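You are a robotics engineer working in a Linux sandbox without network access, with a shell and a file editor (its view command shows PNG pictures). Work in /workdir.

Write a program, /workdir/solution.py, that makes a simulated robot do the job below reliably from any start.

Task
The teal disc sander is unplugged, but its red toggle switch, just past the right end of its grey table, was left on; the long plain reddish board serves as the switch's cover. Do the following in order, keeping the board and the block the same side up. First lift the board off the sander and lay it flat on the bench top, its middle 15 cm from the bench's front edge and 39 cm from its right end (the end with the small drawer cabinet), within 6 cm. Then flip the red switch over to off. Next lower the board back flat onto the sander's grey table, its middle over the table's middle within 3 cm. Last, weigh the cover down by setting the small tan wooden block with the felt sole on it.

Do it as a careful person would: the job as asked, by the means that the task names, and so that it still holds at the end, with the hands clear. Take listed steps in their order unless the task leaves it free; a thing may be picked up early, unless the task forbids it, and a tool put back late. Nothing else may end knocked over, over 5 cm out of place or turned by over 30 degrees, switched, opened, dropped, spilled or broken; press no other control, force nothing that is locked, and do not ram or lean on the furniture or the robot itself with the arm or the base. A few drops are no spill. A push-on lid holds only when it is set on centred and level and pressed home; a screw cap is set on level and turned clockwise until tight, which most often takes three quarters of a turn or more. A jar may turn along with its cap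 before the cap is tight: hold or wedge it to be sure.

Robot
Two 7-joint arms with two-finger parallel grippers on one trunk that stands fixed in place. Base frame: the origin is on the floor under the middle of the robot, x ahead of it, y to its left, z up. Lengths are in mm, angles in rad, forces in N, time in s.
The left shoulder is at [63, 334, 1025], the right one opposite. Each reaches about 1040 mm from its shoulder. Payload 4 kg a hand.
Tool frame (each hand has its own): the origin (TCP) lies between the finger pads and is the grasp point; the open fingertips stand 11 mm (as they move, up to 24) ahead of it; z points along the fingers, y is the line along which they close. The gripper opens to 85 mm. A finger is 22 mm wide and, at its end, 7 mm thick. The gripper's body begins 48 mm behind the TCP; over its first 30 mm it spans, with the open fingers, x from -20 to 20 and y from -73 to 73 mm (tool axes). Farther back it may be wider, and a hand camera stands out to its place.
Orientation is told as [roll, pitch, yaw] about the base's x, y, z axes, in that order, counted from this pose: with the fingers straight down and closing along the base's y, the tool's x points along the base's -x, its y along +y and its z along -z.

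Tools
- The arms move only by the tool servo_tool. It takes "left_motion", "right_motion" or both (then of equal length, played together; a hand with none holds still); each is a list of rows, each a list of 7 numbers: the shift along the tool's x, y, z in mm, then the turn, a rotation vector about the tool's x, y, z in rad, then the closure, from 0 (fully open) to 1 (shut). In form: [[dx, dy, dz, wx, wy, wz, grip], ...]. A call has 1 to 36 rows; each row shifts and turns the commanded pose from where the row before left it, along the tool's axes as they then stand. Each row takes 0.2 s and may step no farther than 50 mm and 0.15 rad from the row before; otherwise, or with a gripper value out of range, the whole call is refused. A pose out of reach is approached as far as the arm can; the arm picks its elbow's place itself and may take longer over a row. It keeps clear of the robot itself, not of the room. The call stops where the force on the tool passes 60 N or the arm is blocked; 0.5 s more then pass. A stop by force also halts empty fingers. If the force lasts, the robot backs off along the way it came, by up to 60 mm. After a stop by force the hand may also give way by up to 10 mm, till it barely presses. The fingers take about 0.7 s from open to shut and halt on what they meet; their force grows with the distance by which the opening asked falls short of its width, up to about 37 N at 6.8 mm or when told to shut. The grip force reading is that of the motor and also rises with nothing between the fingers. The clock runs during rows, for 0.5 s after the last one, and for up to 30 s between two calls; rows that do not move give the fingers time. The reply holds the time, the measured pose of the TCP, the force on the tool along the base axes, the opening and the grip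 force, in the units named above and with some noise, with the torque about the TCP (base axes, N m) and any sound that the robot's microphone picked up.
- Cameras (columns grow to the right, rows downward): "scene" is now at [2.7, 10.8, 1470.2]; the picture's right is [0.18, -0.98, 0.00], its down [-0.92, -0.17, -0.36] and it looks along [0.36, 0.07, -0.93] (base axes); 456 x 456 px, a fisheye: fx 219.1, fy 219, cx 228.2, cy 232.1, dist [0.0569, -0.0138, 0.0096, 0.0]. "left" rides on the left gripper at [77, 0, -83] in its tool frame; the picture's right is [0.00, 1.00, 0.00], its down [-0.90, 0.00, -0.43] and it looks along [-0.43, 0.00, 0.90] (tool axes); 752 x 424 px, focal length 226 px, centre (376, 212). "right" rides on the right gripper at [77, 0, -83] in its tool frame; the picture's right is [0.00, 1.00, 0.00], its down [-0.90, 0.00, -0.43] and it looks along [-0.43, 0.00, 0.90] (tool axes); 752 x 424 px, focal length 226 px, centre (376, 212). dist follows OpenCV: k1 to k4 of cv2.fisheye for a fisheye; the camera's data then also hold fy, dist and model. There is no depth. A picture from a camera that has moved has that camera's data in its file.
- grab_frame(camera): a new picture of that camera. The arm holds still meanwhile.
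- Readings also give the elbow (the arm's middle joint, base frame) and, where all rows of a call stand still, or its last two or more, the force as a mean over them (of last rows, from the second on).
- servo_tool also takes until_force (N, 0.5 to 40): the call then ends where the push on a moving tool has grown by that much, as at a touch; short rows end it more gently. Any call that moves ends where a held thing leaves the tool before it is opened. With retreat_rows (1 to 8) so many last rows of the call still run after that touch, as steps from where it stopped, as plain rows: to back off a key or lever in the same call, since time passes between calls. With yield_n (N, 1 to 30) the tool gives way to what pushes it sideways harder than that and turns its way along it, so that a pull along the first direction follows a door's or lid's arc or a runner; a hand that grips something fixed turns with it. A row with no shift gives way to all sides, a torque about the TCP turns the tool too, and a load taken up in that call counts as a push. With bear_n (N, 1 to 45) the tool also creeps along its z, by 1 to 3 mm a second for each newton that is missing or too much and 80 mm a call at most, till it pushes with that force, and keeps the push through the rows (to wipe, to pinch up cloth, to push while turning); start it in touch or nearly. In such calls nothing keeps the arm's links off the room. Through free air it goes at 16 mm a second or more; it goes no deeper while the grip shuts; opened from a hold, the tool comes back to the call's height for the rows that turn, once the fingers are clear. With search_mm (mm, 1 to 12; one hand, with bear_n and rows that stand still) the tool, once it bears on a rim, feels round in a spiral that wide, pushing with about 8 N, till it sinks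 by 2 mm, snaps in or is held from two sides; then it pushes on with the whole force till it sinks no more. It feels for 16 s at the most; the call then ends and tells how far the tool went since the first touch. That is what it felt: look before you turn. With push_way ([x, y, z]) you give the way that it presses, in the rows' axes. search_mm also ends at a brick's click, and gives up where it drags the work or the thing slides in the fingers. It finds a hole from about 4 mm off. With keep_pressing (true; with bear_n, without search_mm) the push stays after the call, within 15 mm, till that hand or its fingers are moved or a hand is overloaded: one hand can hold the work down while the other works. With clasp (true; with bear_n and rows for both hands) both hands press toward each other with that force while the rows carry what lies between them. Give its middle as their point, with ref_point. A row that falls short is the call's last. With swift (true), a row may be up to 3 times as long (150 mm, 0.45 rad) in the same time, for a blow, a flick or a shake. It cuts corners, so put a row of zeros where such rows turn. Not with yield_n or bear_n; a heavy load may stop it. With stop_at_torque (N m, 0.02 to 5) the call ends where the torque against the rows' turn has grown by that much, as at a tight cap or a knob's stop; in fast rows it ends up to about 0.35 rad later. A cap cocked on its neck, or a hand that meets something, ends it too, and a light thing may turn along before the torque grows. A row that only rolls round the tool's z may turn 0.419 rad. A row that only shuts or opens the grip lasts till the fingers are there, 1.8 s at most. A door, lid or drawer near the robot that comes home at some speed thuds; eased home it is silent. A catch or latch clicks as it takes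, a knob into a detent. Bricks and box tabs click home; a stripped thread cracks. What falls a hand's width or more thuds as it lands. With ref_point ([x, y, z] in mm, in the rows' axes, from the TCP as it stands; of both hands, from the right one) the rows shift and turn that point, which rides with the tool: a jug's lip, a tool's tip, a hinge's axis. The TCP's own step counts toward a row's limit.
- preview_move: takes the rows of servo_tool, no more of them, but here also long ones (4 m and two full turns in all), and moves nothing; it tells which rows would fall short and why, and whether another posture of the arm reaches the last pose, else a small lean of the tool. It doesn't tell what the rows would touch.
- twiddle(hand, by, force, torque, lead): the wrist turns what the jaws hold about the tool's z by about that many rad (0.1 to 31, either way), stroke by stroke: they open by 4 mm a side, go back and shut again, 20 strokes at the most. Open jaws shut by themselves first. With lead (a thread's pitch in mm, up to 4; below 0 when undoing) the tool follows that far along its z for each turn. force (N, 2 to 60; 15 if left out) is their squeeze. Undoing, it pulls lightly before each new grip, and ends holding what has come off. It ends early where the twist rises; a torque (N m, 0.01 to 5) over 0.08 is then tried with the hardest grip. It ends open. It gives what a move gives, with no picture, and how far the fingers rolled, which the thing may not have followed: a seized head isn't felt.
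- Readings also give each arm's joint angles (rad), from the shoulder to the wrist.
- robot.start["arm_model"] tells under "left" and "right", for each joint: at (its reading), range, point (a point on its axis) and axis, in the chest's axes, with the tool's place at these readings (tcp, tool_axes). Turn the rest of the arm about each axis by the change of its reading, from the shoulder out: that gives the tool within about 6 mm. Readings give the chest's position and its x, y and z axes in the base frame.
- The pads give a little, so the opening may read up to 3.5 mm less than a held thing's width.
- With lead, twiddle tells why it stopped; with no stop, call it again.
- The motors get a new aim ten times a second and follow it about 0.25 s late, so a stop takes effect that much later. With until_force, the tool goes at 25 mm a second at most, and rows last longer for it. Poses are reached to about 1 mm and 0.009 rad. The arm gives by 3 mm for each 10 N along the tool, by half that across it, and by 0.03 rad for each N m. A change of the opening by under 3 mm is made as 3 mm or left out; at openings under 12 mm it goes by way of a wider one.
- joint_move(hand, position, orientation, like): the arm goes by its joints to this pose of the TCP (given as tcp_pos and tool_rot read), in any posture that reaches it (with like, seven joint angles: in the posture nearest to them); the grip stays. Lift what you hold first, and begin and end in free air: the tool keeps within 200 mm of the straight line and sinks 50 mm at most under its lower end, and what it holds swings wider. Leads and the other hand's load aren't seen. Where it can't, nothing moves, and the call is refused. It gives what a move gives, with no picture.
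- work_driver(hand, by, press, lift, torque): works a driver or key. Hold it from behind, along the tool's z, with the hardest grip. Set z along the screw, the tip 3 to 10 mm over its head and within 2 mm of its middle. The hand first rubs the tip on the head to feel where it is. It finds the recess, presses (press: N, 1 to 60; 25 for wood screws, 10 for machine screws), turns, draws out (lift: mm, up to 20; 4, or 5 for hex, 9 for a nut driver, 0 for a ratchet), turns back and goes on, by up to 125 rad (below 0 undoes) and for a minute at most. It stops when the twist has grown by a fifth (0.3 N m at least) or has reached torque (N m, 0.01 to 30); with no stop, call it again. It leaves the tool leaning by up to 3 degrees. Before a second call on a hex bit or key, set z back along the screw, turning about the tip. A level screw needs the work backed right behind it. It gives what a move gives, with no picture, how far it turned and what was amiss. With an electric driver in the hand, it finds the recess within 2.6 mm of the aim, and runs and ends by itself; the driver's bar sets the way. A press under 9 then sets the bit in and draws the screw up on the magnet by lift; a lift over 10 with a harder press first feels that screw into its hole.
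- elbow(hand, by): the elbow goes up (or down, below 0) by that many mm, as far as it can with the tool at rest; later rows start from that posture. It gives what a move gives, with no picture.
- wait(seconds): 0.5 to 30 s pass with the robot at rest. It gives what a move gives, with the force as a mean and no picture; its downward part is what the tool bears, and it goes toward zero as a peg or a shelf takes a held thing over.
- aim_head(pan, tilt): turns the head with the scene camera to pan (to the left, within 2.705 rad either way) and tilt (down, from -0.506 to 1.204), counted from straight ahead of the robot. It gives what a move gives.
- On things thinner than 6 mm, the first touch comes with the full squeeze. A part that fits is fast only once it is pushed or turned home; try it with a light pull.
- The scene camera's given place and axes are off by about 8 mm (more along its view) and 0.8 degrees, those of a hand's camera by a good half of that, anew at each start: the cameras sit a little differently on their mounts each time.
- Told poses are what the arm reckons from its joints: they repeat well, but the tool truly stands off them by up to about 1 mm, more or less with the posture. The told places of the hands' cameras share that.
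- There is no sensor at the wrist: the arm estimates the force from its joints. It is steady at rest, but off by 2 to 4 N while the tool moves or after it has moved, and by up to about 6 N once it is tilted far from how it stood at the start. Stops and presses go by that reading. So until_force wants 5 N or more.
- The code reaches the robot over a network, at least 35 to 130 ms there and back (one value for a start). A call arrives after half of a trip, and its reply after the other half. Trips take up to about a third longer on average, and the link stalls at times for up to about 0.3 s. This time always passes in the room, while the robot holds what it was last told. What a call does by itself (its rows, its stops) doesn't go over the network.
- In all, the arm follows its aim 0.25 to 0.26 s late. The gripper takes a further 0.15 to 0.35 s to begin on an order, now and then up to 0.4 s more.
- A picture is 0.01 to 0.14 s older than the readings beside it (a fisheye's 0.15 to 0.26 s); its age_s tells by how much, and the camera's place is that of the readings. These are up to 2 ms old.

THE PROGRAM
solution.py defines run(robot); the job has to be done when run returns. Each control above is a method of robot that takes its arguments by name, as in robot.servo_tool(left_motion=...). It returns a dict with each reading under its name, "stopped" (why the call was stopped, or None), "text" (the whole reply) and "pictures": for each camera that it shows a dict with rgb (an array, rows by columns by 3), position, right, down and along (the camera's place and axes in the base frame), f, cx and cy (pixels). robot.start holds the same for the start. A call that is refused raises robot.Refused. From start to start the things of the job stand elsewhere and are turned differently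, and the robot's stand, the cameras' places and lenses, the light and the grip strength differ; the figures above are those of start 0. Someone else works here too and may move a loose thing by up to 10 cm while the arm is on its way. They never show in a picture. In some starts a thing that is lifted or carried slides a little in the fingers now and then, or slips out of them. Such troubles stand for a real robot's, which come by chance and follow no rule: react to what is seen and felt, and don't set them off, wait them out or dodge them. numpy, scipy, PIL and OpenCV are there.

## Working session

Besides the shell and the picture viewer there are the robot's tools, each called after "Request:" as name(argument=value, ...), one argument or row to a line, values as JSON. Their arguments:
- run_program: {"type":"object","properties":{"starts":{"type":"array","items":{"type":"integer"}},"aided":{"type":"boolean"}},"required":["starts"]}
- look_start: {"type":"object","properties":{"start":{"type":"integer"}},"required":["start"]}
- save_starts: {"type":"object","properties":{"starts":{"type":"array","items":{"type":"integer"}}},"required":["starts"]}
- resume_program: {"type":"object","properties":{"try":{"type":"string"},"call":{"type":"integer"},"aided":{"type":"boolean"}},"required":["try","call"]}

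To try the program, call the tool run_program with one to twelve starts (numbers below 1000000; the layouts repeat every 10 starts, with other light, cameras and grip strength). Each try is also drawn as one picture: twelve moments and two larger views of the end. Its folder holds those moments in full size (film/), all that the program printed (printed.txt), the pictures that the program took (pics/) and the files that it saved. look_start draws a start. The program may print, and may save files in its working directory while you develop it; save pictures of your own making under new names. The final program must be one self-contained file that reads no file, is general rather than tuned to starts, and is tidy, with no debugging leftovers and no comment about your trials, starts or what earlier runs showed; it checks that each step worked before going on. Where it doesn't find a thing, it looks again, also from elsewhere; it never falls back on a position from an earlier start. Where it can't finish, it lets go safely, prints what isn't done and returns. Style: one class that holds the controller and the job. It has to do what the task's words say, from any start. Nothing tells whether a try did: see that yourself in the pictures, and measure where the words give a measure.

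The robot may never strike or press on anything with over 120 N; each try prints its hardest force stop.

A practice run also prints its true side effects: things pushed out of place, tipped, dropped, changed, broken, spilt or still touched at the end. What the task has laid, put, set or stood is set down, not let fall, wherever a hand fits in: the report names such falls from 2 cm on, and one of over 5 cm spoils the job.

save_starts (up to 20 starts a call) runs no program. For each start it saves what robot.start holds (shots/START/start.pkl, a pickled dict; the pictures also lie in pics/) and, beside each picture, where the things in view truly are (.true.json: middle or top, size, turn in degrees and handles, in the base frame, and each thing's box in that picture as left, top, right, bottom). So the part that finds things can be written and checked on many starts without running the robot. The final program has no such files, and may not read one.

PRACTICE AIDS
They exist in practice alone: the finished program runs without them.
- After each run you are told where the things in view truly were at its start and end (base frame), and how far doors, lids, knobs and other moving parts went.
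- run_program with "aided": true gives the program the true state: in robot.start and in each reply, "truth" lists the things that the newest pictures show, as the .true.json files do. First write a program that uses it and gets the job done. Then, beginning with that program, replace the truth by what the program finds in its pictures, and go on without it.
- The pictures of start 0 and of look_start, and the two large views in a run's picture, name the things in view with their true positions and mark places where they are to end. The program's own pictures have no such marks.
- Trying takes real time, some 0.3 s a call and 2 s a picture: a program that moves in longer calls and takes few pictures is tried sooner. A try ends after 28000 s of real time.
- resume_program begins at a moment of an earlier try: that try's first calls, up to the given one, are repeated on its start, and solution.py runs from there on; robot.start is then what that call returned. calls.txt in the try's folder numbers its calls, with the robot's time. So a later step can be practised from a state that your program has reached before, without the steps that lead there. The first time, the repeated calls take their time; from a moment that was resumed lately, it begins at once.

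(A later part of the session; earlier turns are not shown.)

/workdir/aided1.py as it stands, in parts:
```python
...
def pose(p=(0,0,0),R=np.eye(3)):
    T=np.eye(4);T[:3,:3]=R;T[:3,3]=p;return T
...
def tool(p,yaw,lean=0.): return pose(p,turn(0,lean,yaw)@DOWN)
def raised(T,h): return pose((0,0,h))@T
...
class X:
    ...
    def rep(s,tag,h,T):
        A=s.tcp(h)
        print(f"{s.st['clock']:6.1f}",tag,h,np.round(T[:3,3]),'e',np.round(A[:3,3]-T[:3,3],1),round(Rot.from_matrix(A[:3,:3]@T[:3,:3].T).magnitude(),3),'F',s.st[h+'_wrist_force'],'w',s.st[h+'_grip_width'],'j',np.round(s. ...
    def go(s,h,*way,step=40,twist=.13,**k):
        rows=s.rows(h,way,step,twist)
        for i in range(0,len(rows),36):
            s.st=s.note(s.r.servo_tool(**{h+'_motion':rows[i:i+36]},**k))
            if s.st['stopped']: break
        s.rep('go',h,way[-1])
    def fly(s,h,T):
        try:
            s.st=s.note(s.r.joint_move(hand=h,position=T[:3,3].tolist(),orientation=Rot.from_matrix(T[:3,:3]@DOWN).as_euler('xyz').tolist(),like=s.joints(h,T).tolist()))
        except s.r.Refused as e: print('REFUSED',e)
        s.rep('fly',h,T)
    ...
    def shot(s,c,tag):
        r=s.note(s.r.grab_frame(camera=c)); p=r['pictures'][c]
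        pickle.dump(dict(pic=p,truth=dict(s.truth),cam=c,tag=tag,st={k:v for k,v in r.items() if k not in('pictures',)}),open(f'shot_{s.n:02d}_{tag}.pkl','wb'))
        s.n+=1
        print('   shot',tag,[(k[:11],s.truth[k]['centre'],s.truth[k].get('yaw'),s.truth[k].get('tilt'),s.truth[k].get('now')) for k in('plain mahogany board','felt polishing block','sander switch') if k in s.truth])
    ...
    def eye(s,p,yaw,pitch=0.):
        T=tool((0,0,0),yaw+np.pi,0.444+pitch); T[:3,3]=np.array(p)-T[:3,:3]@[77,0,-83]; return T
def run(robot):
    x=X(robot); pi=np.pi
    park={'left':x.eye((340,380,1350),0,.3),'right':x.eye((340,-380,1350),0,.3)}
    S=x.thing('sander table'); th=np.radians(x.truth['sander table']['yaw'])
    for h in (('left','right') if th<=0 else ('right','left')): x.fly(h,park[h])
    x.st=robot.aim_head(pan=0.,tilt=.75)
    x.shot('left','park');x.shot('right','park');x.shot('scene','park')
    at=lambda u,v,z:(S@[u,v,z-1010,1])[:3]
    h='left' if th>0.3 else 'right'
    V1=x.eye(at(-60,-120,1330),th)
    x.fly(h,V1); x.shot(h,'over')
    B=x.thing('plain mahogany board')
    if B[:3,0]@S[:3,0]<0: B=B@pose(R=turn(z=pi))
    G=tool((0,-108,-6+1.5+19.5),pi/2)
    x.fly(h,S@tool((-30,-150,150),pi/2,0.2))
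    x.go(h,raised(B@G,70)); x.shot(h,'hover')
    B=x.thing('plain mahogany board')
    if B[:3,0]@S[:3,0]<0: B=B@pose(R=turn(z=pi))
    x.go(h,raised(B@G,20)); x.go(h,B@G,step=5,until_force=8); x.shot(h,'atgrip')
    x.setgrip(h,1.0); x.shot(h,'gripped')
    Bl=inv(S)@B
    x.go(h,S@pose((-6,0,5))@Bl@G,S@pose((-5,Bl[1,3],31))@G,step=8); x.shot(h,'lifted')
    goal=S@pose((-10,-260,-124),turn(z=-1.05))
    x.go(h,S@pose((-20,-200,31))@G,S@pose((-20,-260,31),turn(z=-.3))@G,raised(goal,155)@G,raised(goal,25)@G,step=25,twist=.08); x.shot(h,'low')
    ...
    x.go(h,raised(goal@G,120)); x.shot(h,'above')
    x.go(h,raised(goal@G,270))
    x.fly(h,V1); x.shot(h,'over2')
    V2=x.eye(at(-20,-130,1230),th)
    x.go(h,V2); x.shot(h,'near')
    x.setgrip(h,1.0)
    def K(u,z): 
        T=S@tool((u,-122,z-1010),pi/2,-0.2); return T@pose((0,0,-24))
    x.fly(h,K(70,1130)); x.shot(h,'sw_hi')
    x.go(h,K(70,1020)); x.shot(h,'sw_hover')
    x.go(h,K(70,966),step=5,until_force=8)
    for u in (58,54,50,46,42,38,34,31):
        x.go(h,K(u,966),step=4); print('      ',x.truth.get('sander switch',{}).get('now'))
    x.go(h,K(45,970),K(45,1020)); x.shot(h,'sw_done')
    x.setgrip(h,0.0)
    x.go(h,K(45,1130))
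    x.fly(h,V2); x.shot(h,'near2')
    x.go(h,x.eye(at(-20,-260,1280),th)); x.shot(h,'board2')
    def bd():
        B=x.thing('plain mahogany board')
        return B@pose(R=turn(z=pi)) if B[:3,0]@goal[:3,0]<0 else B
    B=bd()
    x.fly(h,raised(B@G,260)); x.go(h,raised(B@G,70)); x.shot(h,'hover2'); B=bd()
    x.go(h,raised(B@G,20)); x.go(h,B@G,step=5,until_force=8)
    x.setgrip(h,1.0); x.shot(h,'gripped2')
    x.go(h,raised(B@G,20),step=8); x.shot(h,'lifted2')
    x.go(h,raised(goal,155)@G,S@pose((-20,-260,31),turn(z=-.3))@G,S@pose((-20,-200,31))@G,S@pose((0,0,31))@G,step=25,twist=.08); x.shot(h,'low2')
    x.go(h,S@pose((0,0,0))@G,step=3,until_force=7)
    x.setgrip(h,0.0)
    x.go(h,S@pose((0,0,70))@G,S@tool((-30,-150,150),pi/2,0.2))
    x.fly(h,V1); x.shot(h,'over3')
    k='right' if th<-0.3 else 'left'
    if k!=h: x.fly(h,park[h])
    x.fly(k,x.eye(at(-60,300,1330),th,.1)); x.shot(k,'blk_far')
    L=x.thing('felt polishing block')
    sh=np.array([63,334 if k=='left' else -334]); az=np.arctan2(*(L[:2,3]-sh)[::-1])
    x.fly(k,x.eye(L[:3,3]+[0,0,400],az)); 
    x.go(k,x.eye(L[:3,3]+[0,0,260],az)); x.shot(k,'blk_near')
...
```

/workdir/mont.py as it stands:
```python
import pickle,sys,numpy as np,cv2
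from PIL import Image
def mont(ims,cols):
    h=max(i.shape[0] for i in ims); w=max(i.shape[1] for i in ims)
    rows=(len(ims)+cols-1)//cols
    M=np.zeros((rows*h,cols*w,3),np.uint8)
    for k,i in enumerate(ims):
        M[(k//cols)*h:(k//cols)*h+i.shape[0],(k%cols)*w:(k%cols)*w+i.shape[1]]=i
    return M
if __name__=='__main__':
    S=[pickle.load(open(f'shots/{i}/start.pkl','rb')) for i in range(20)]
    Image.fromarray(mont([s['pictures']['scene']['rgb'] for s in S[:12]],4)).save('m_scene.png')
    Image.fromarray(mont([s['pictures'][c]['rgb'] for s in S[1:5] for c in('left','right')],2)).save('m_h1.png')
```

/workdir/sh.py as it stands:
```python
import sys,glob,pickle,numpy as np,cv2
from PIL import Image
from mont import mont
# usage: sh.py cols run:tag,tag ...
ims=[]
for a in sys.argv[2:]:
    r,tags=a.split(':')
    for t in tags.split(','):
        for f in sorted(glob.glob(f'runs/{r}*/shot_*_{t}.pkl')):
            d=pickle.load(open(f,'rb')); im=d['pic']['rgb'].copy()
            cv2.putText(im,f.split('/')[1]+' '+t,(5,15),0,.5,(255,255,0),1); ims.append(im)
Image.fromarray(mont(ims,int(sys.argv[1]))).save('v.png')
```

View /workdir/v.png

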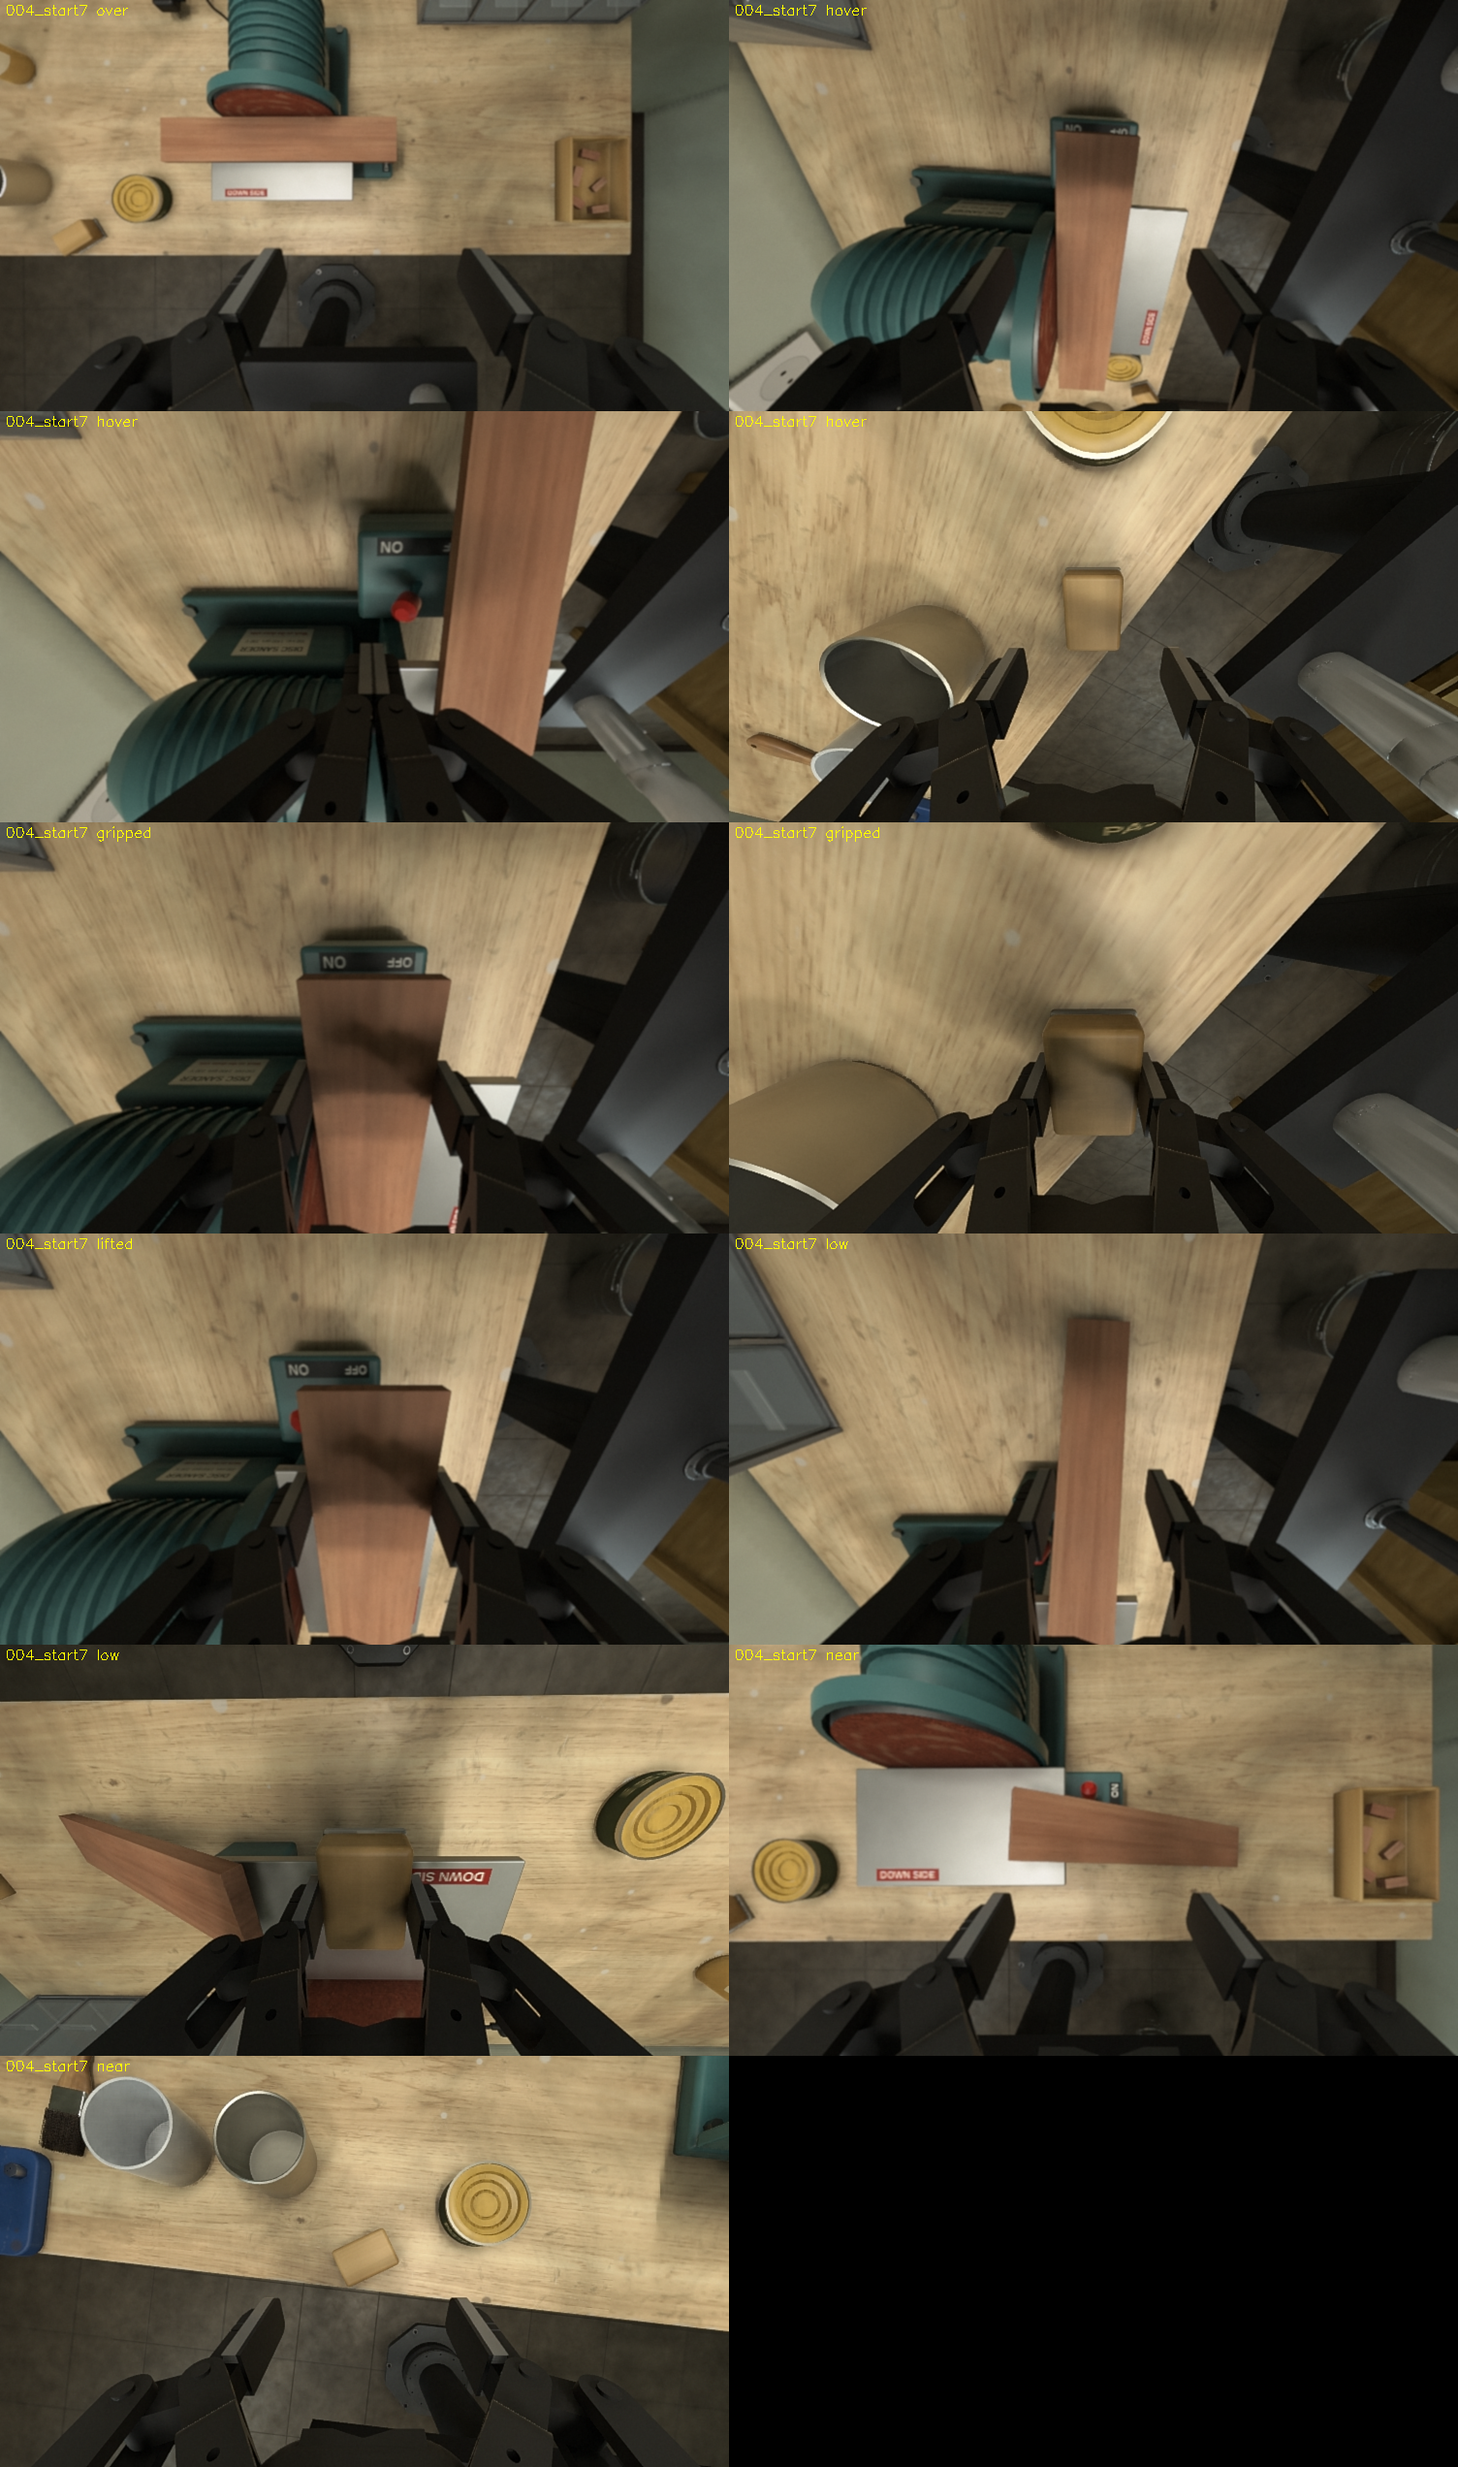

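```bash
cd /workdir; sed -i "s/shot_\*_{t}.pkl/shot_[0-9][0-9]_{t}.pkl/" sh.py
python3 - <<'E'
s=open('aided1.py').read()
s=s.replace("""            if s.st['stopped']: break
        s.rep('go',h,way[-1])""","""            if s.st['stopped']: break
        s.rep('go',h,way[-1])
        if 'left the tool' in (s.st['stopped'] or ''):
            s.shot(h,'lost'); s.r.wait(seconds=1); s.shot(h,'lost2'); raise StopIteration""")
s=s.replace("def run(robot):","def run(robot):\n    try: job(robot)\n    except StopIteration: print('LOST')\ndef job(robot):")
s=s.replace("x.fly(h,S@tool((-30,-150,150),pi/2,0.2))","x.go(h,x.eye(at(-40,-170,1250),th)); x.go(h,S@tool((-40,-170,110),pi/2))")
s=s.replace("x.go(h,raised(B@G,70)); x.shot(h,'hover')","x.go(h,raised(B@G,50)); x.shot(h,'hover')")
s=s.replace("x.fly(h,K(70,1130)); x.shot(h,'sw_hi')","x.go(h,K(0,1070)); x.shot(h,'sw_hi')")
s=s.replace("x.go(h,K(45,1130))\n    x.fly(h,V2)","x.go(h,K(0,1070))\n    x.go(h,V2)")
s=s.replace("x.fly(h,raised(B@G,260)); x.go","x.go(h,raised(B@G,200)); x.go")
s=s.replace("x.go(h,S@pose((0,0,70))@G,S@tool((-30,-150,150),pi/2,0.2))","x.go(h,S@pose((0,0,55))@G,S@tool((-40,-170,110),pi/2))")
s=s.replace("for u in (58,54,50,46,42,38,34,31):","for u in (56,46,38):")
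open('aided1.py','w').write(s)
E
cp aided1.py solution.py
cat > lg.sh <<'E'
sed -e "s/('sander swit[^)]*)//; s/plan \[[^]]*\]//; s/'plain mahog', //; s/'felt polish', //; s/, None//g; s/\.0\b//g; s/  */ /g" $1/printed.txt | cut -c1-190
E
```

```text
(no output)
```

Request:
run_program(
  starts=[0,1,3,17],
  aided=true,
)

```text
start 0: the program ran to its end; ended at 151 s after 89 calls; force stops 0; side effects: none; picture: runs/005_start0/film.png
truly, at the start (base frame, mm): plain mahogany board middle [558.0, -53.0, 1016.0], turned 0.0 degrees; sander table top [590.0, -50.0, 1010.0], turned 0.0 degrees; felt polishing block middle [744.0, 300.0, 894.0], turned -60.0 degrees; wax tin middle [580.0, 204.0, 895.0], turned -90.0 degrees; sanding disc middle [654.0, -50.0, 1015.0], turned to 0.0 degrees (shut 0.0, open 360.0)
truly, at the end (base frame, mm): plain mahogany board middle [588.0, -51.0, 1016.0], turned 0.0 degrees; sander table top [590.0, -50.0, 1010.0], turned 0.0 degrees; felt polishing block middle [588.0, -52.0, 1036.0], turned 0.0 degrees; oil pot middle [610.0, 444.0, 910.0], turned 0.0 degrees; wood offcut middle [533.0, -576.0, 891.0], turned -122.0 degrees
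truly, parts that move: sanding disc turns from 0 (shut) to 360 (open) degrees: 0 at the start, 0 to 0 on the way, 0 at the end; sander switch turns from -24 (shut) to 24 (open) degrees: 24 at the start, -24 to 24 on the way, -24 at the end; right side bench drawer slides from 0 (shut) to 385 (open) mm: 0 at the start, 0 to 0 on the way, 0 at the end; top left small parts cabinet drawer slides from 0 (shut) to 125 (open) mm: 0 at the start, 0 to 0 on the way, 0 at the end; middle left small parts cabinet drawer slides from 0 (shut) to 125 (open) mm: 0 at the start, 0 to 0 on the way, 0 at the end; bottom left small parts cabinet drawer slides from 0 (shut) to 125 (open) mm: 0 at the start, 0 to 0 on the way, 0 at the end; top second small parts cabinet drawer slides from 0 (shut) to 125 (open) mm: 0 at the start, 0 to 0 on the way, 0 at the end; middle second small parts cabinet drawer slides from 0 (shut) to 125 (open) mm: 0 at the start, 0 to 0 on the way, 0 at the end
h', [744.0, 300.0, 894.0], -60.0, 0, None), ('sander swit', [608.0, -172.0, 966.0], None, None, -24.0)]
 124.4 go left [744. 300. 945.] e [0.9 0.2 0.4] 0.003 F [0.6, 0.0, -1.1] w 72.4 j [-0.17  0.85 -0.02  0.99 -0.5   1.16  1.38] plan [-0.16  0.85  0.    1.   -0.51  1.15  1.39] 
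 126.6 go left [744. 300. 910.] e [ 0.3 -0.1 -0.1] 0.004 F [2.4, -1.3, 0.3] w 72.4 j [-0.18  0.88 -0.04  1.05 -0.5   1.08  1.42] plan [-0.16  0.88  0.    1.06 -0.53  1.08  1.43] 
   grip 1.0 45.2 35.9 [3.0, -1.2, 2.5]
   shot blk_gripped [('plain mahog', [588.0, -51.0, 1016.0], 0.0, 0, None), ('felt polish', [743.0, 300.0, 894.0], -60.0, 0, None), ('sander swit', [608.0, -172.0, 966.0], None, None, -24.0)]
 136.0 go left [ 588.  -51. 1077.] e [ 0.7 -0.5  0.8] 0.001 F [-1.7, -1.4, -2.3] w 45.2 j [ 0.93  0.57  0.29  1.11  0.19  1.11 -0.77] plan [ 0.79  0.56  0.    1.11  0.38  1.13 -0.89] 
   shot blk_low [('plain mahog', [588.0, -51.0, 1016.0], 0.0, 0, None), ('felt polish', [588.0, -52.0, 1061.0], 0.0, 0, None), ('sander swit', [608.0, -172.0, 966.0], None, None, -24.0)]
 139.1 go left [ 588.  -51. 1046.] e [ 0.  -0.5  6.7] 0.007 F [-0.9, -1.1, -0.9] w 45.2 j [ 0.94  0.58  0.29  1.18  0.19  1.03 -0.8 ] plan [ 0.79  0.58  0.    1.19  0.4   1.05 -0.93] stopped in row 11 (left hand): the force on the tool changed by as muc
   grip 0.15 72.8 0.1 [-0.7, -1.0, -1.8]
 141.6 go left [ 588.  -51. 1112.] e [-0.2  0.8 -0.6] 0.003 F [-0.8, -2.5, -3.7] w 72.8 j [ 0.92  0.56  0.28  1.01  0.18  1.21 -0.74] plan [ 0.79  0.56  0.    1.    0.37  1.23 -0.85] 
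   shot blk_done [('plain mahog', [588.0, -51.0, 1016.0], 0.0, 0, None), ('felt polish', [588.0, -52.0, 1036.0], 0.0, 0, None), ('sander swit', [608.0, -172.0, 966.0], None, None, -24.0)]
   grip 0 85.2 0.1 [-1.1, -1.8, -3.2]
 144.2 go left [ 508.  -51. 1182.] e [-0.4  0.3  0. ] 0.002 F [-1.0, -0.7, -4.0] w 85.2 j [ 1.06  0.42  0.28  1.01  0.25  1.38 -0.82] plan [ 0.9   0.43  0.    1.    0.39  1.4  -0.91] 
 145.7 fly left [ 467.  -10. 1189.] e [0.  0.6 0.3] 0.002 F [-0.8, -0.5, -2.1] w 85.2 j [ 0.93  0.26 -0.01  1.24  0.45  1.33 -0.98] plan [ 0.94  0.26  0.    1.24  0.45  1.33 -0.98] 
   shot end [('plain mahog', [588.0, -51.0, 1016.0], 0.0, 0, None), ('felt polish', [588.0, -52.0, 1036.0], 0.0, 0, None), ('sander swit', [608.0, -172.0, 966.0], None, None, -24.0)]
 151.2 fly left [ 340.  380. 1237.] e [ 0.  -0.3  0.4] 0.004 F [-1.0, -1.6, -3.8] w 85.2 j [-0.59 -0.55  0.01  1.86 -0.41  1.2   0.62] plan [-0.62 -0.54  0.    1.86 -0.43  1.22  0.64]

start 1: the program ran to its end; ended at 163 s after 89 calls; force stops 1, the hardest at 70 N; side effects: felt pad was dropped, not set down; picture: runs/005_start1/film.png
truly, at the start (base frame, mm): plain mahogany board middle [326.0, -544.0, 1016.0], turned -45.0 degrees; side bench top top [473.0, -571.0, 880.0], turned -135.0 degrees; sander table top [311.0, -523.0, 1010.0], turned -45.0 degrees; felt polishing block middle [656.0, -279.0, 894.0], turned 134.0 degrees; sanding disc middle [357.0, -569.0, 1015.0], turned to 0.0 degrees (shut 0.0, open 360.0); wax tin middle [489.0, -331.0, 895.0], turned -135.0 degrees; oil pot middle [680.0, -182.0, 910.0], turned -45.0 degrees
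truly, at the end (base frame, mm): plain mahogany board middle [68.0, -717.0, 886.0], turned -105.0 degrees; side bench top top [473.0, -571.0, 880.0], turned -135.0 degrees; sander switch middle [238.0, -622.0, 966.0], turned to -24.0 degrees (shut -24.0, open 24.0); sander table top [311.0, -523.0, 1010.0], turned -45.0 degrees; felt polishing block middle [88.0, -563.0, 894.0], turned 65.0 degrees; sanding disc middle [357.0, -569.0, 1015.0], turned to 0.0 degrees (shut 0.0, open 360.0); wax tin middle [489.0, -331.0, 895.0], turned -135.0 degrees
truly, parts that move: sanding disc turns from 0 (shut) to 360 (open) degrees: 0 at the start, 0 to 0 on the way, 0 at the end; right side bench drawer slides from 0 (shut) to 385 (open) mm: 0 at the start, 0 to 0 on the way, 0 at the end; top left small parts cabinet drawer slides from 0 (shut) to 125 (open) mm: 0 at the start, 0 to 0 on the way, 0 at the end; middle left small parts cabinet drawer slides from 0 (shut) to 125 (open) mm: 0 at the start, 0 to 0 on the way, 0 at the end; bottom left small parts cabinet drawer slides from 0 (shut) to 125 (open) mm: 0 at the start, 0 to 0 on the way, 0 at the end; top second small parts cabinet drawer slides from 0 (shut) to 125 (open) mm: 0 at the start, 0 to 0 on the way, 0 at the end; middle second small parts cabinet drawer slides from 0 (shut) to 125 (open) mm: 0 at the start, 0 to 0 on the way, 0 at the end; bottom second small parts cabinet drawer slides from 0 (shut) to 125 (open) mm: 0 at the start, 0 to 0 on the way, 0 at the end
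o right [ 656. -279.  945.] e [0.8 0.6 1.5] 0.004 F [0.4, 0.1, -0.8] w 72.8 j [ 0.24  0.65  0.05  1.31  0.26  1.04 -1.13] plan [ 0.22  0.65  0.    1.31  0.3   1.04 -1.15] 
 130.2 go right [ 656. -279.  910.] e [ 0.1 -0.4  3.8] 0.018 F [-0.5, -1.3, 7.1] w 73.1 j [ 0.23  0.67  0.05  1.38  0.26  0.93 -1.14] plan [ 0.22  0.68  0.    1.36  0.31  0.95 -1.18] 
   grip 1.0 45.2 42.6 [2.5, -0.4, 8.5]
   shot blk_gripped [('plain mahog', [68.0, -717.0, 886.0], -105.0, 0, None), ('felt polish', [657.0, -278.0, 894.0], 134.0, 0, None), ('sander swit', [238.0, -622.0, 966.0], None, None, -24.0)]
 145.1 go right [  68. -717.  947.] e [186.  205.6  87.3] 0.014 F [-2.9, -0.4, 2.3] w 44.7 j [ 0.33  0.47  1.58  1.81 -0.32  1.62 -2.57] plan [-1.41  0.46  0.    1.64  0.18  1.29 -2.59] stopped in row 22 (right hand): the force on the tool passed its limit
   shot blk_low [('plain mahog', [68.0, -717.0, 886.0], -105.0, 0, None), ('felt polish', [256.0, -512.0, 1025.0], -44.0, 7, None), ('sander swit', [238.0, -622.0, 966.0], None, None, -24.0)]
 146.3 go right [  68. -717.  916.] e [185.5 205.2 118.2] 0.017 F [-1.0, 0.2, 2.5] w 44.7 j [ 0.33  0.47  1.58  1.81 -0.32  1.62 -2.56] plan [-1.41  0.5   0.    1.69  0.19  1.2  -2.61] stopped in row 3 (right hand): the force on the tool changed by as muc
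   grip 0.15 72.8 0.0 [-0.4, 0.4, -1.4]
   SOUND heard: thud
 150.4 go right [  68. -717.  982.] e [ 0.5  0.7 -2.4] 0.009 F [-0.5, 0.6, 0.0] w 72.8 j [-0.69  0.66  1.23  1.61 -0.36  1.45 -1.96] plan [-1.41  0.42  0.    1.58  0.18  1.39 -2.57] 
   shot blk_done [('plain mahog', [68.0, -717.0, 886.0], -105.0, 0, None), ('felt polish', [88.0, -563.0, 894.0], 65.0, 0, None), ('sander swit', [238.0, -622.0, 966.0], None, None, -24.0)]
   grip 0 84.7 0.0 [0.6, -0.1, 0.0]
 153.0 go right [  11. -660. 1052.] e [ 0.9 -0.1  0.2] 0.005 F [0.3, 0.2, -1.3] w 84.7 j [-0.6   0.45  1.38  1.66 -0.17  1.51 -1.92] plan [-1.53  0.22  0.    1.63  0.2   1.51 -2.43] 
 157.3 fly right [ 252. -408. 1189.] e [0.2 0.3 0.3] 0.004 F [2.2, -1.7, -0.4] w 84.7 j [ 0.36 -0.55 -0.01  1.89  0.48  1.56 -1.1 ] plan [ 0.42 -0.55  0.    1.89  0.51  1.58 -1.15] 
   shot end [('plain mahog', [68.0, -717.0, 886.0], -105.0, 0, None), ('felt polish', [88.0, -563.0, 894.0], 65.0, 0, None), ('sander swit', [238.0, -622.0, 966.0], None, None, -24.0)]
 163.1 fly right [ 340. -380. 1237.] e [-0.5 -0.4  0.2] 0.003 F [1.0, -1.1, -1.0] w 84.7 j [-0.58 -0.55  0.02  1.86 -0.41  1.21  0.62] plan [-0.62 -0.55  0.    1.86 -0.43  1.22  0.64]

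start 3: the program ran to its end; ended at 142 s after 82 calls; force stops 0; side effects: none; picture: runs/005_start3/film.png
truly, at the start (base frame, mm): plain mahogany board middle [471.0, 331.0, 1016.0], turned 45.0 degrees; side bench top top [536.0, 508.0, 880.0], turned -45.0 degrees; sander table top [488.0, 346.0, 1010.0], turned 45.0 degrees; felt polishing block middle [193.0, 605.0, 894.0], turned -36.0 degrees; sanding disc middle [534.0, 392.0, 1015.0], turned to 0.0 degrees (shut 0.0, open 360.0); wax tin middle [308.0, 512.0, 895.0], turned -45.0 degrees
truly, at the end (base frame, mm): plain mahogany board middle [574.0, 121.0, 886.0], turned 44.0 degrees; sander switch middle [587.0, 273.0, 966.0], turned to -24.0 degrees (shut -24.0, open 24.0); sander table top [488.0, 346.0, 1010.0], turned 45.0 degrees; felt polishing block middle [181.0, 592.0, 894.0], turned -74.0 degrees; oil pot middle [160.0, 703.0, 910.0], turned 45.0 degrees; wax tin middle [308.0, 512.0, 895.0], turned -45.0 degrees; mixing cup middle [68.0, 795.0, 910.0], turned 45.0 degrees; oil bottle middle [234.0, 898.0, 964.0], turned -45.0 degrees; left side bench drawer middle [96.0, 773.0, 758.0], slid to 0.0 (shut 0.0, open 385.0); disc sander plug middle [538.0, 750.0, 901.0], turned 45.0 degrees; sanding disc middle [534.0, 392.0, 1015.0], turned to 5.6 degrees (shut 0.0, open 360.0); water sprayer middle [202.0, 999.0, 992.0], turned 45.0 degrees; disc sander cord middle [613.0, 667.0, 911.0]
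truly, parts that move: sanding disc turns from 0 (shut) to 360 (open) degrees: 0 at the start, 0 to 5.6 on the way, 5.6 at the end; sander switch turns from -24 (shut) to 24 (open) degrees: 24 at the start, -24 to 24 on the way, -24 at the end; right side bench drawer slides from 0 (shut) to 385 (open) mm: 0 at the start, 0 to 0 on the way, 0 at the end; top left small parts cabinet drawer slides from 0 (shut) to 125 (open) mm: 0 at the start, 0 to 0 on the way, 0 at the end; middle left small parts cabinet drawer slides from 0 (shut) to 125 (open) mm: 0 at the start, 0 to 0 on the way, 0 at the end; bottom left small parts cabinet drawer slides from 0 (shut) to 125 (open) mm: 0 at the start, 0 to 0 on the way, 0 at the end; middle second small parts cabinet drawer slides from 0 (shut) to 125 (open) mm: 0 at the start, 0 to 0 on the way, 0 at the end; top second small parts cabinet drawer slides from 0 (shut) to 125 (open) mm: 0 at the start, 0 to 0 on the way, 0 at the end
e), ('sander swit', [587.0, 273.0, 966.0], None, None, -24.0)]
 123.5 fly left [ 178.  574. 1186.] e [-0.  -0.1 -0.4] 0.005 F [3.1, -1.5, -0.3] w 85.0 j [-1.11 -0.42  0.01  1.81  0.    1.31 -0.  ] plan [-1.12 -0.42  0.    1.81  0.    1.31 -0.01] 
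 125.0 go left [ 178.  574. 1046.] e [-1.3 -0.4  0.4] 0.003 F [1.4, -1.3, 1.2] w 85.0 j [-1.09 -0.4   0.02  2.25  0.02  0.85 -0.02] plan [-1.12 -0.4   0.    2.25  0.    0.85 -0.01] 
   shot blk_near [('plain mahog', [574.0, 121.0, 886.0], 44.0, 0, None), ('felt polish', [193.0, 605.0, 894.0], -36.0, 0, None), ('sander swit', [587.0, 273.0, 966.0], None, None, -24.0)]
block plan (np.float64(0.35), np.float64(0.3810729140928597), 3.141592653589793, 0, 0)
 130.9 fly left [ 193.  605. 1080.] e [ 0.1 -0.3  0.2] 0.004 F [0.8, 0.4, 1.6] w 85.0 j [-1.   -0.02  0.13  1.77  0.    1.39  1.75] plan [-1.12 -0.01  0.    1.76 -0.    1.39  1.75] 
   grip 0.15 72.4 0.0 [0.7, 0.4, 1.4]
 133.5 go left [193. 605. 980.] e [-0.6 -0.3 -0.1] 0.003 F [1.8, -0.3, 1.0] w 72.4 j [-1.    0.07  0.14  2.01 -0.01  1.06  1.77] plan [-1.12  0.08  0.    2.01  0.    1.06  1.75] 
   shot blk_hover [('plain mahog', [574.0, 121.0, 886.0], 44.0, 0, None), ('felt polish', [193.0, 605.0, 894.0], -36.0, 0, None), ('sander swit', [587.0, 273.0, 966.0], None, None, -24.0)]
 134.3 go left [193. 605. 945.] e [ 0.6  1.  -0.4] 0.007 F [2.4, -1.0, 0.0] w 72.4 j [-1.08  0.13  0.04  2.08  0.    0.93  1.75] plan [-1.12  0.13  0.    2.08  0.    0.93  1.75] 
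 136.3 go left [193. 605. 910.] e [-0.5 -0.8  0.5] 0.002 F [2.1, 0.0, -0.6] w 72.4 j [-1.09  0.19  0.05  2.15 -0.01  0.8   1.77] plan [-1.12  0.19  0.    2.15  0.    0.8   1.75] 
   grip 1.0 45.1 44.6 [1.8, 0.3, -0.5]
   shot blk_gripped [('plain mahog', [574.0, 121.0, 886.0], 44.0, 0, None), ('felt polish', [193.0, 604.0, 894.0], -36.0, 0, None), ('sander swit', [587.0, 273.0, 966.0], None, None, -24.0)]
 140.0 go left [574. 121. 947.] e [-382.   482.9   64.4] 1.73 F [1.4, -1.2, 0.4] w 5.6 j [-1.07  0.03  0.06  1.95 -0.    1.16  1.76] plan [0.39 0.66 0.   1.24 0.   1.24 1.97] stopped in row 5 (left hand): the held thing left the tool; the comman
   shot lost [('plain mahog', [574.0, 121.0, 886.0], 44.0, 0, None), ('felt polish', [181.0, 592.0, 894.0], -74.0, 0, None), ('sander swit', [587.0, 273.0, 966.0], None, None, -24.0)]
   shot lost2 [('plain mahog', [574.0, 121.0, 886.0], 44.0, 0, None), ('felt polish', [181.0, 592.0, 894.0], -74.0, 0, None), ('sander swit', [587.0, 273.0, 966.0], None, None, -24.0)]
LOST

start 17: the program ran to its end; ended at 149 s after 89 calls; force stops 0; side effects: none; picture: runs/005_start17/film.png
truly, at the start (base frame, mm): plain mahogany board middle [668.0, -50.0, 1016.0], turned 0.0 degrees; sander switch middle [682.0, -172.0, 966.0], turned to 24.0 degrees (shut -24.0, open 24.0); sander table top [640.0, -50.0, 1010.0], turned 0.0 degrees; felt polishing block middle [518.0, 386.0, 894.0], turned -58.0 degrees; sanding disc middle [704.0, -50.0, 1015.0], turned to 0.0 degrees (shut 0.0, open 360.0); wax tin middle [591.0, 260.0, 895.0], turned -90.0 degrees
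truly, at the end (base frame, mm): plain mahogany board middle [640.0, -53.0, 1016.0], turned 0.0 degrees; sander table top [640.0, -50.0, 1010.0], turned 0.0 degrees; felt polishing block middle [639.0, -53.0, 1036.0], turned -1.0 degrees; wax tin middle [591.0, 260.0, 895.0], turned -90.0 degrees
truly, parts that move: sander switch turns from -24 (shut) to 24 (open) degrees: 24 at the start, -24 to 24 on the way, -24 at the end; sanding disc turns from 0 (shut) to 360 (open) degrees: 0 at the start, 0 to 0 on the way, 0 at the end; right side bench drawer slides from 0 (shut) to 385 (open) mm: 0 at the start, 0 to 0 on the way, 0 at the end; top left small parts cabinet drawer slides from 0 (shut) to 125 (open) mm: 0 at the start, 0 to 0 on the way, 0 at the end; middle left small parts cabinet drawer slides from 0 (shut) to 125 (open) mm: 0 at the start, 0 to 0 on the way, 0 at the end; bottom left small parts cabinet drawer slides from 0 (shut) to 125 (open) mm: 0 at the start, 0 to 0 on the way, 0 at the end; top second small parts cabinet drawer slides from 0 (shut) to 125 (open) mm: 0 at the start, 0 to 0 on the way, 0 at the end; middle second small parts cabinet drawer slides from 0 (shut) to 125 (open) mm: 0 at the start, 0 to 0 on the way, 0 at the end
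 [518.0, 386.0, 894.0], -58.0, 0, None), ('sander swit', [658.0, -172.0, 966.0], None, None, -24.0)]
 123.0 go left [518. 386. 945.] e [-0.6  0.4  0.2] 0.005 F [-0.1, 1.5, 1.3] w 72.4 j [-0.48  0.42 -0.04  1.81 -0.61  0.94  1.83] plan [-0.45  0.42  0.    1.81 -0.62  0.95  1.84] 
 125.1 go left [518. 386. 910.] e [ 0.3 -0.8  0.3] 0.005 F [-0.6, 1.1, 0.1] w 72.4 j [-0.49  0.48 -0.06  1.86 -0.64  0.85  1.89] plan [-0.45  0.48  0.    1.86 -0.67  0.87  1.92] 
   grip 1.0 45.2 38.6 [-0.2, 1.1, 1.0]
   shot blk_gripped [('plain mahog', [640.0, -53.0, 1016.0], 0.0, 0, None), ('felt polish', [518.0, 386.0, 894.0], -58.0, 0, None), ('sander swit', [658.0, -172.0, 966.0], None, None, -24.0)]
 133.7 go left [ 640.  -53. 1077.] e [ 0.5 -0.4 -0.4] 0.007 F [-1.8, 0.6, 0.2] w 45.2 j [ 0.82  0.68  0.24  0.91  0.16  1.18 -0.7 ] plan [ 0.73  0.67  0.    0.91  0.35  1.19 -0.8 ] 
   shot blk_low [('plain mahog', [640.0, -53.0, 1016.0], 0.0, 0, None), ('felt polish', [640.0, -53.0, 1060.0], 0.0, 1, None), ('sander swit', [658.0, -172.0, 966.0], None, None, -24.0)]
 136.8 go left [ 640.  -53. 1046.] e [-0.6  0.4  6.2] 0.007 F [-1.4, -0.2, -0.1] w 45.2 j [ 0.83  0.67  0.24  1.    0.18  1.08 -0.72] plan [ 0.73  0.68  0.    1.    0.36  1.1  -0.83] stopped in row 11 (left hand): the force on the tool changed by as muc
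   grip 0.15 72.8 0.1 [-1.2, -0.2, -0.4]
 139.2 go left [ 640.  -53. 1112.] e [ 0.2 -0.4 -0.8] 0.005 F [-1.7, -0.9, -1.6] w 72.8 j [ 0.81  0.69  0.23  0.79  0.16  1.29 -0.68] plan [ 0.73  0.68  0.    0.79  0.34  1.3  -0.76] 
   shot blk_done [('plain mahog', [640.0, -53.0, 1016.0], 0.0, 0, None), ('felt polish', [639.0, -53.0, 1036.0], -1.0, 0, None), ('sander swit', [658.0, -172.0, 966.0], None, None, -24.0)]
   grip 0 85.2 0.1 [-2.4, -0.7, -0.9]
 141.8 go left [ 560.  -53. 1182.] e [-0.2  0.1  0. ] 0.004 F [-1.4, -1.3, -0.3] w 85.2 j [ 0.94  0.52  0.25  0.85  0.21  1.41 -0.74] plan [ 0.83  0.53  0.    0.83  0.36  1.44 -0.81] 
 143.3 fly left [ 517.  -10. 1189.] e [-0.1  0.3  0.5] 0.005 F [-1.0, 0.6, 0.8] w 85.2 j [ 0.85  0.33  0.    1.14  0.41  1.31 -0.88] plan [ 0.85  0.34  0.    1.13  0.41  1.32 -0.89] 
   shot end [('plain mahog', [640.0, -53.0, 1016.0], 0.0, 0, None), ('felt polish', [639.0, -53.0, 1036.0], -1.0, 0, None), ('sander swit', [658.0, -172.0, 966.0], None, None, -24.0)]
 148.5 fly left [ 340.  380. 1237.] e [-0.3  0.   0.2] 0.004 F [-0.9, 0.8, -0.4] w 85.2 j [-0.58 -0.55  0.02  1.86 -0.41  1.21  0.62] plan [-0.62 -0.55  0.    1.86 -0.43  1.22  0.64]
```

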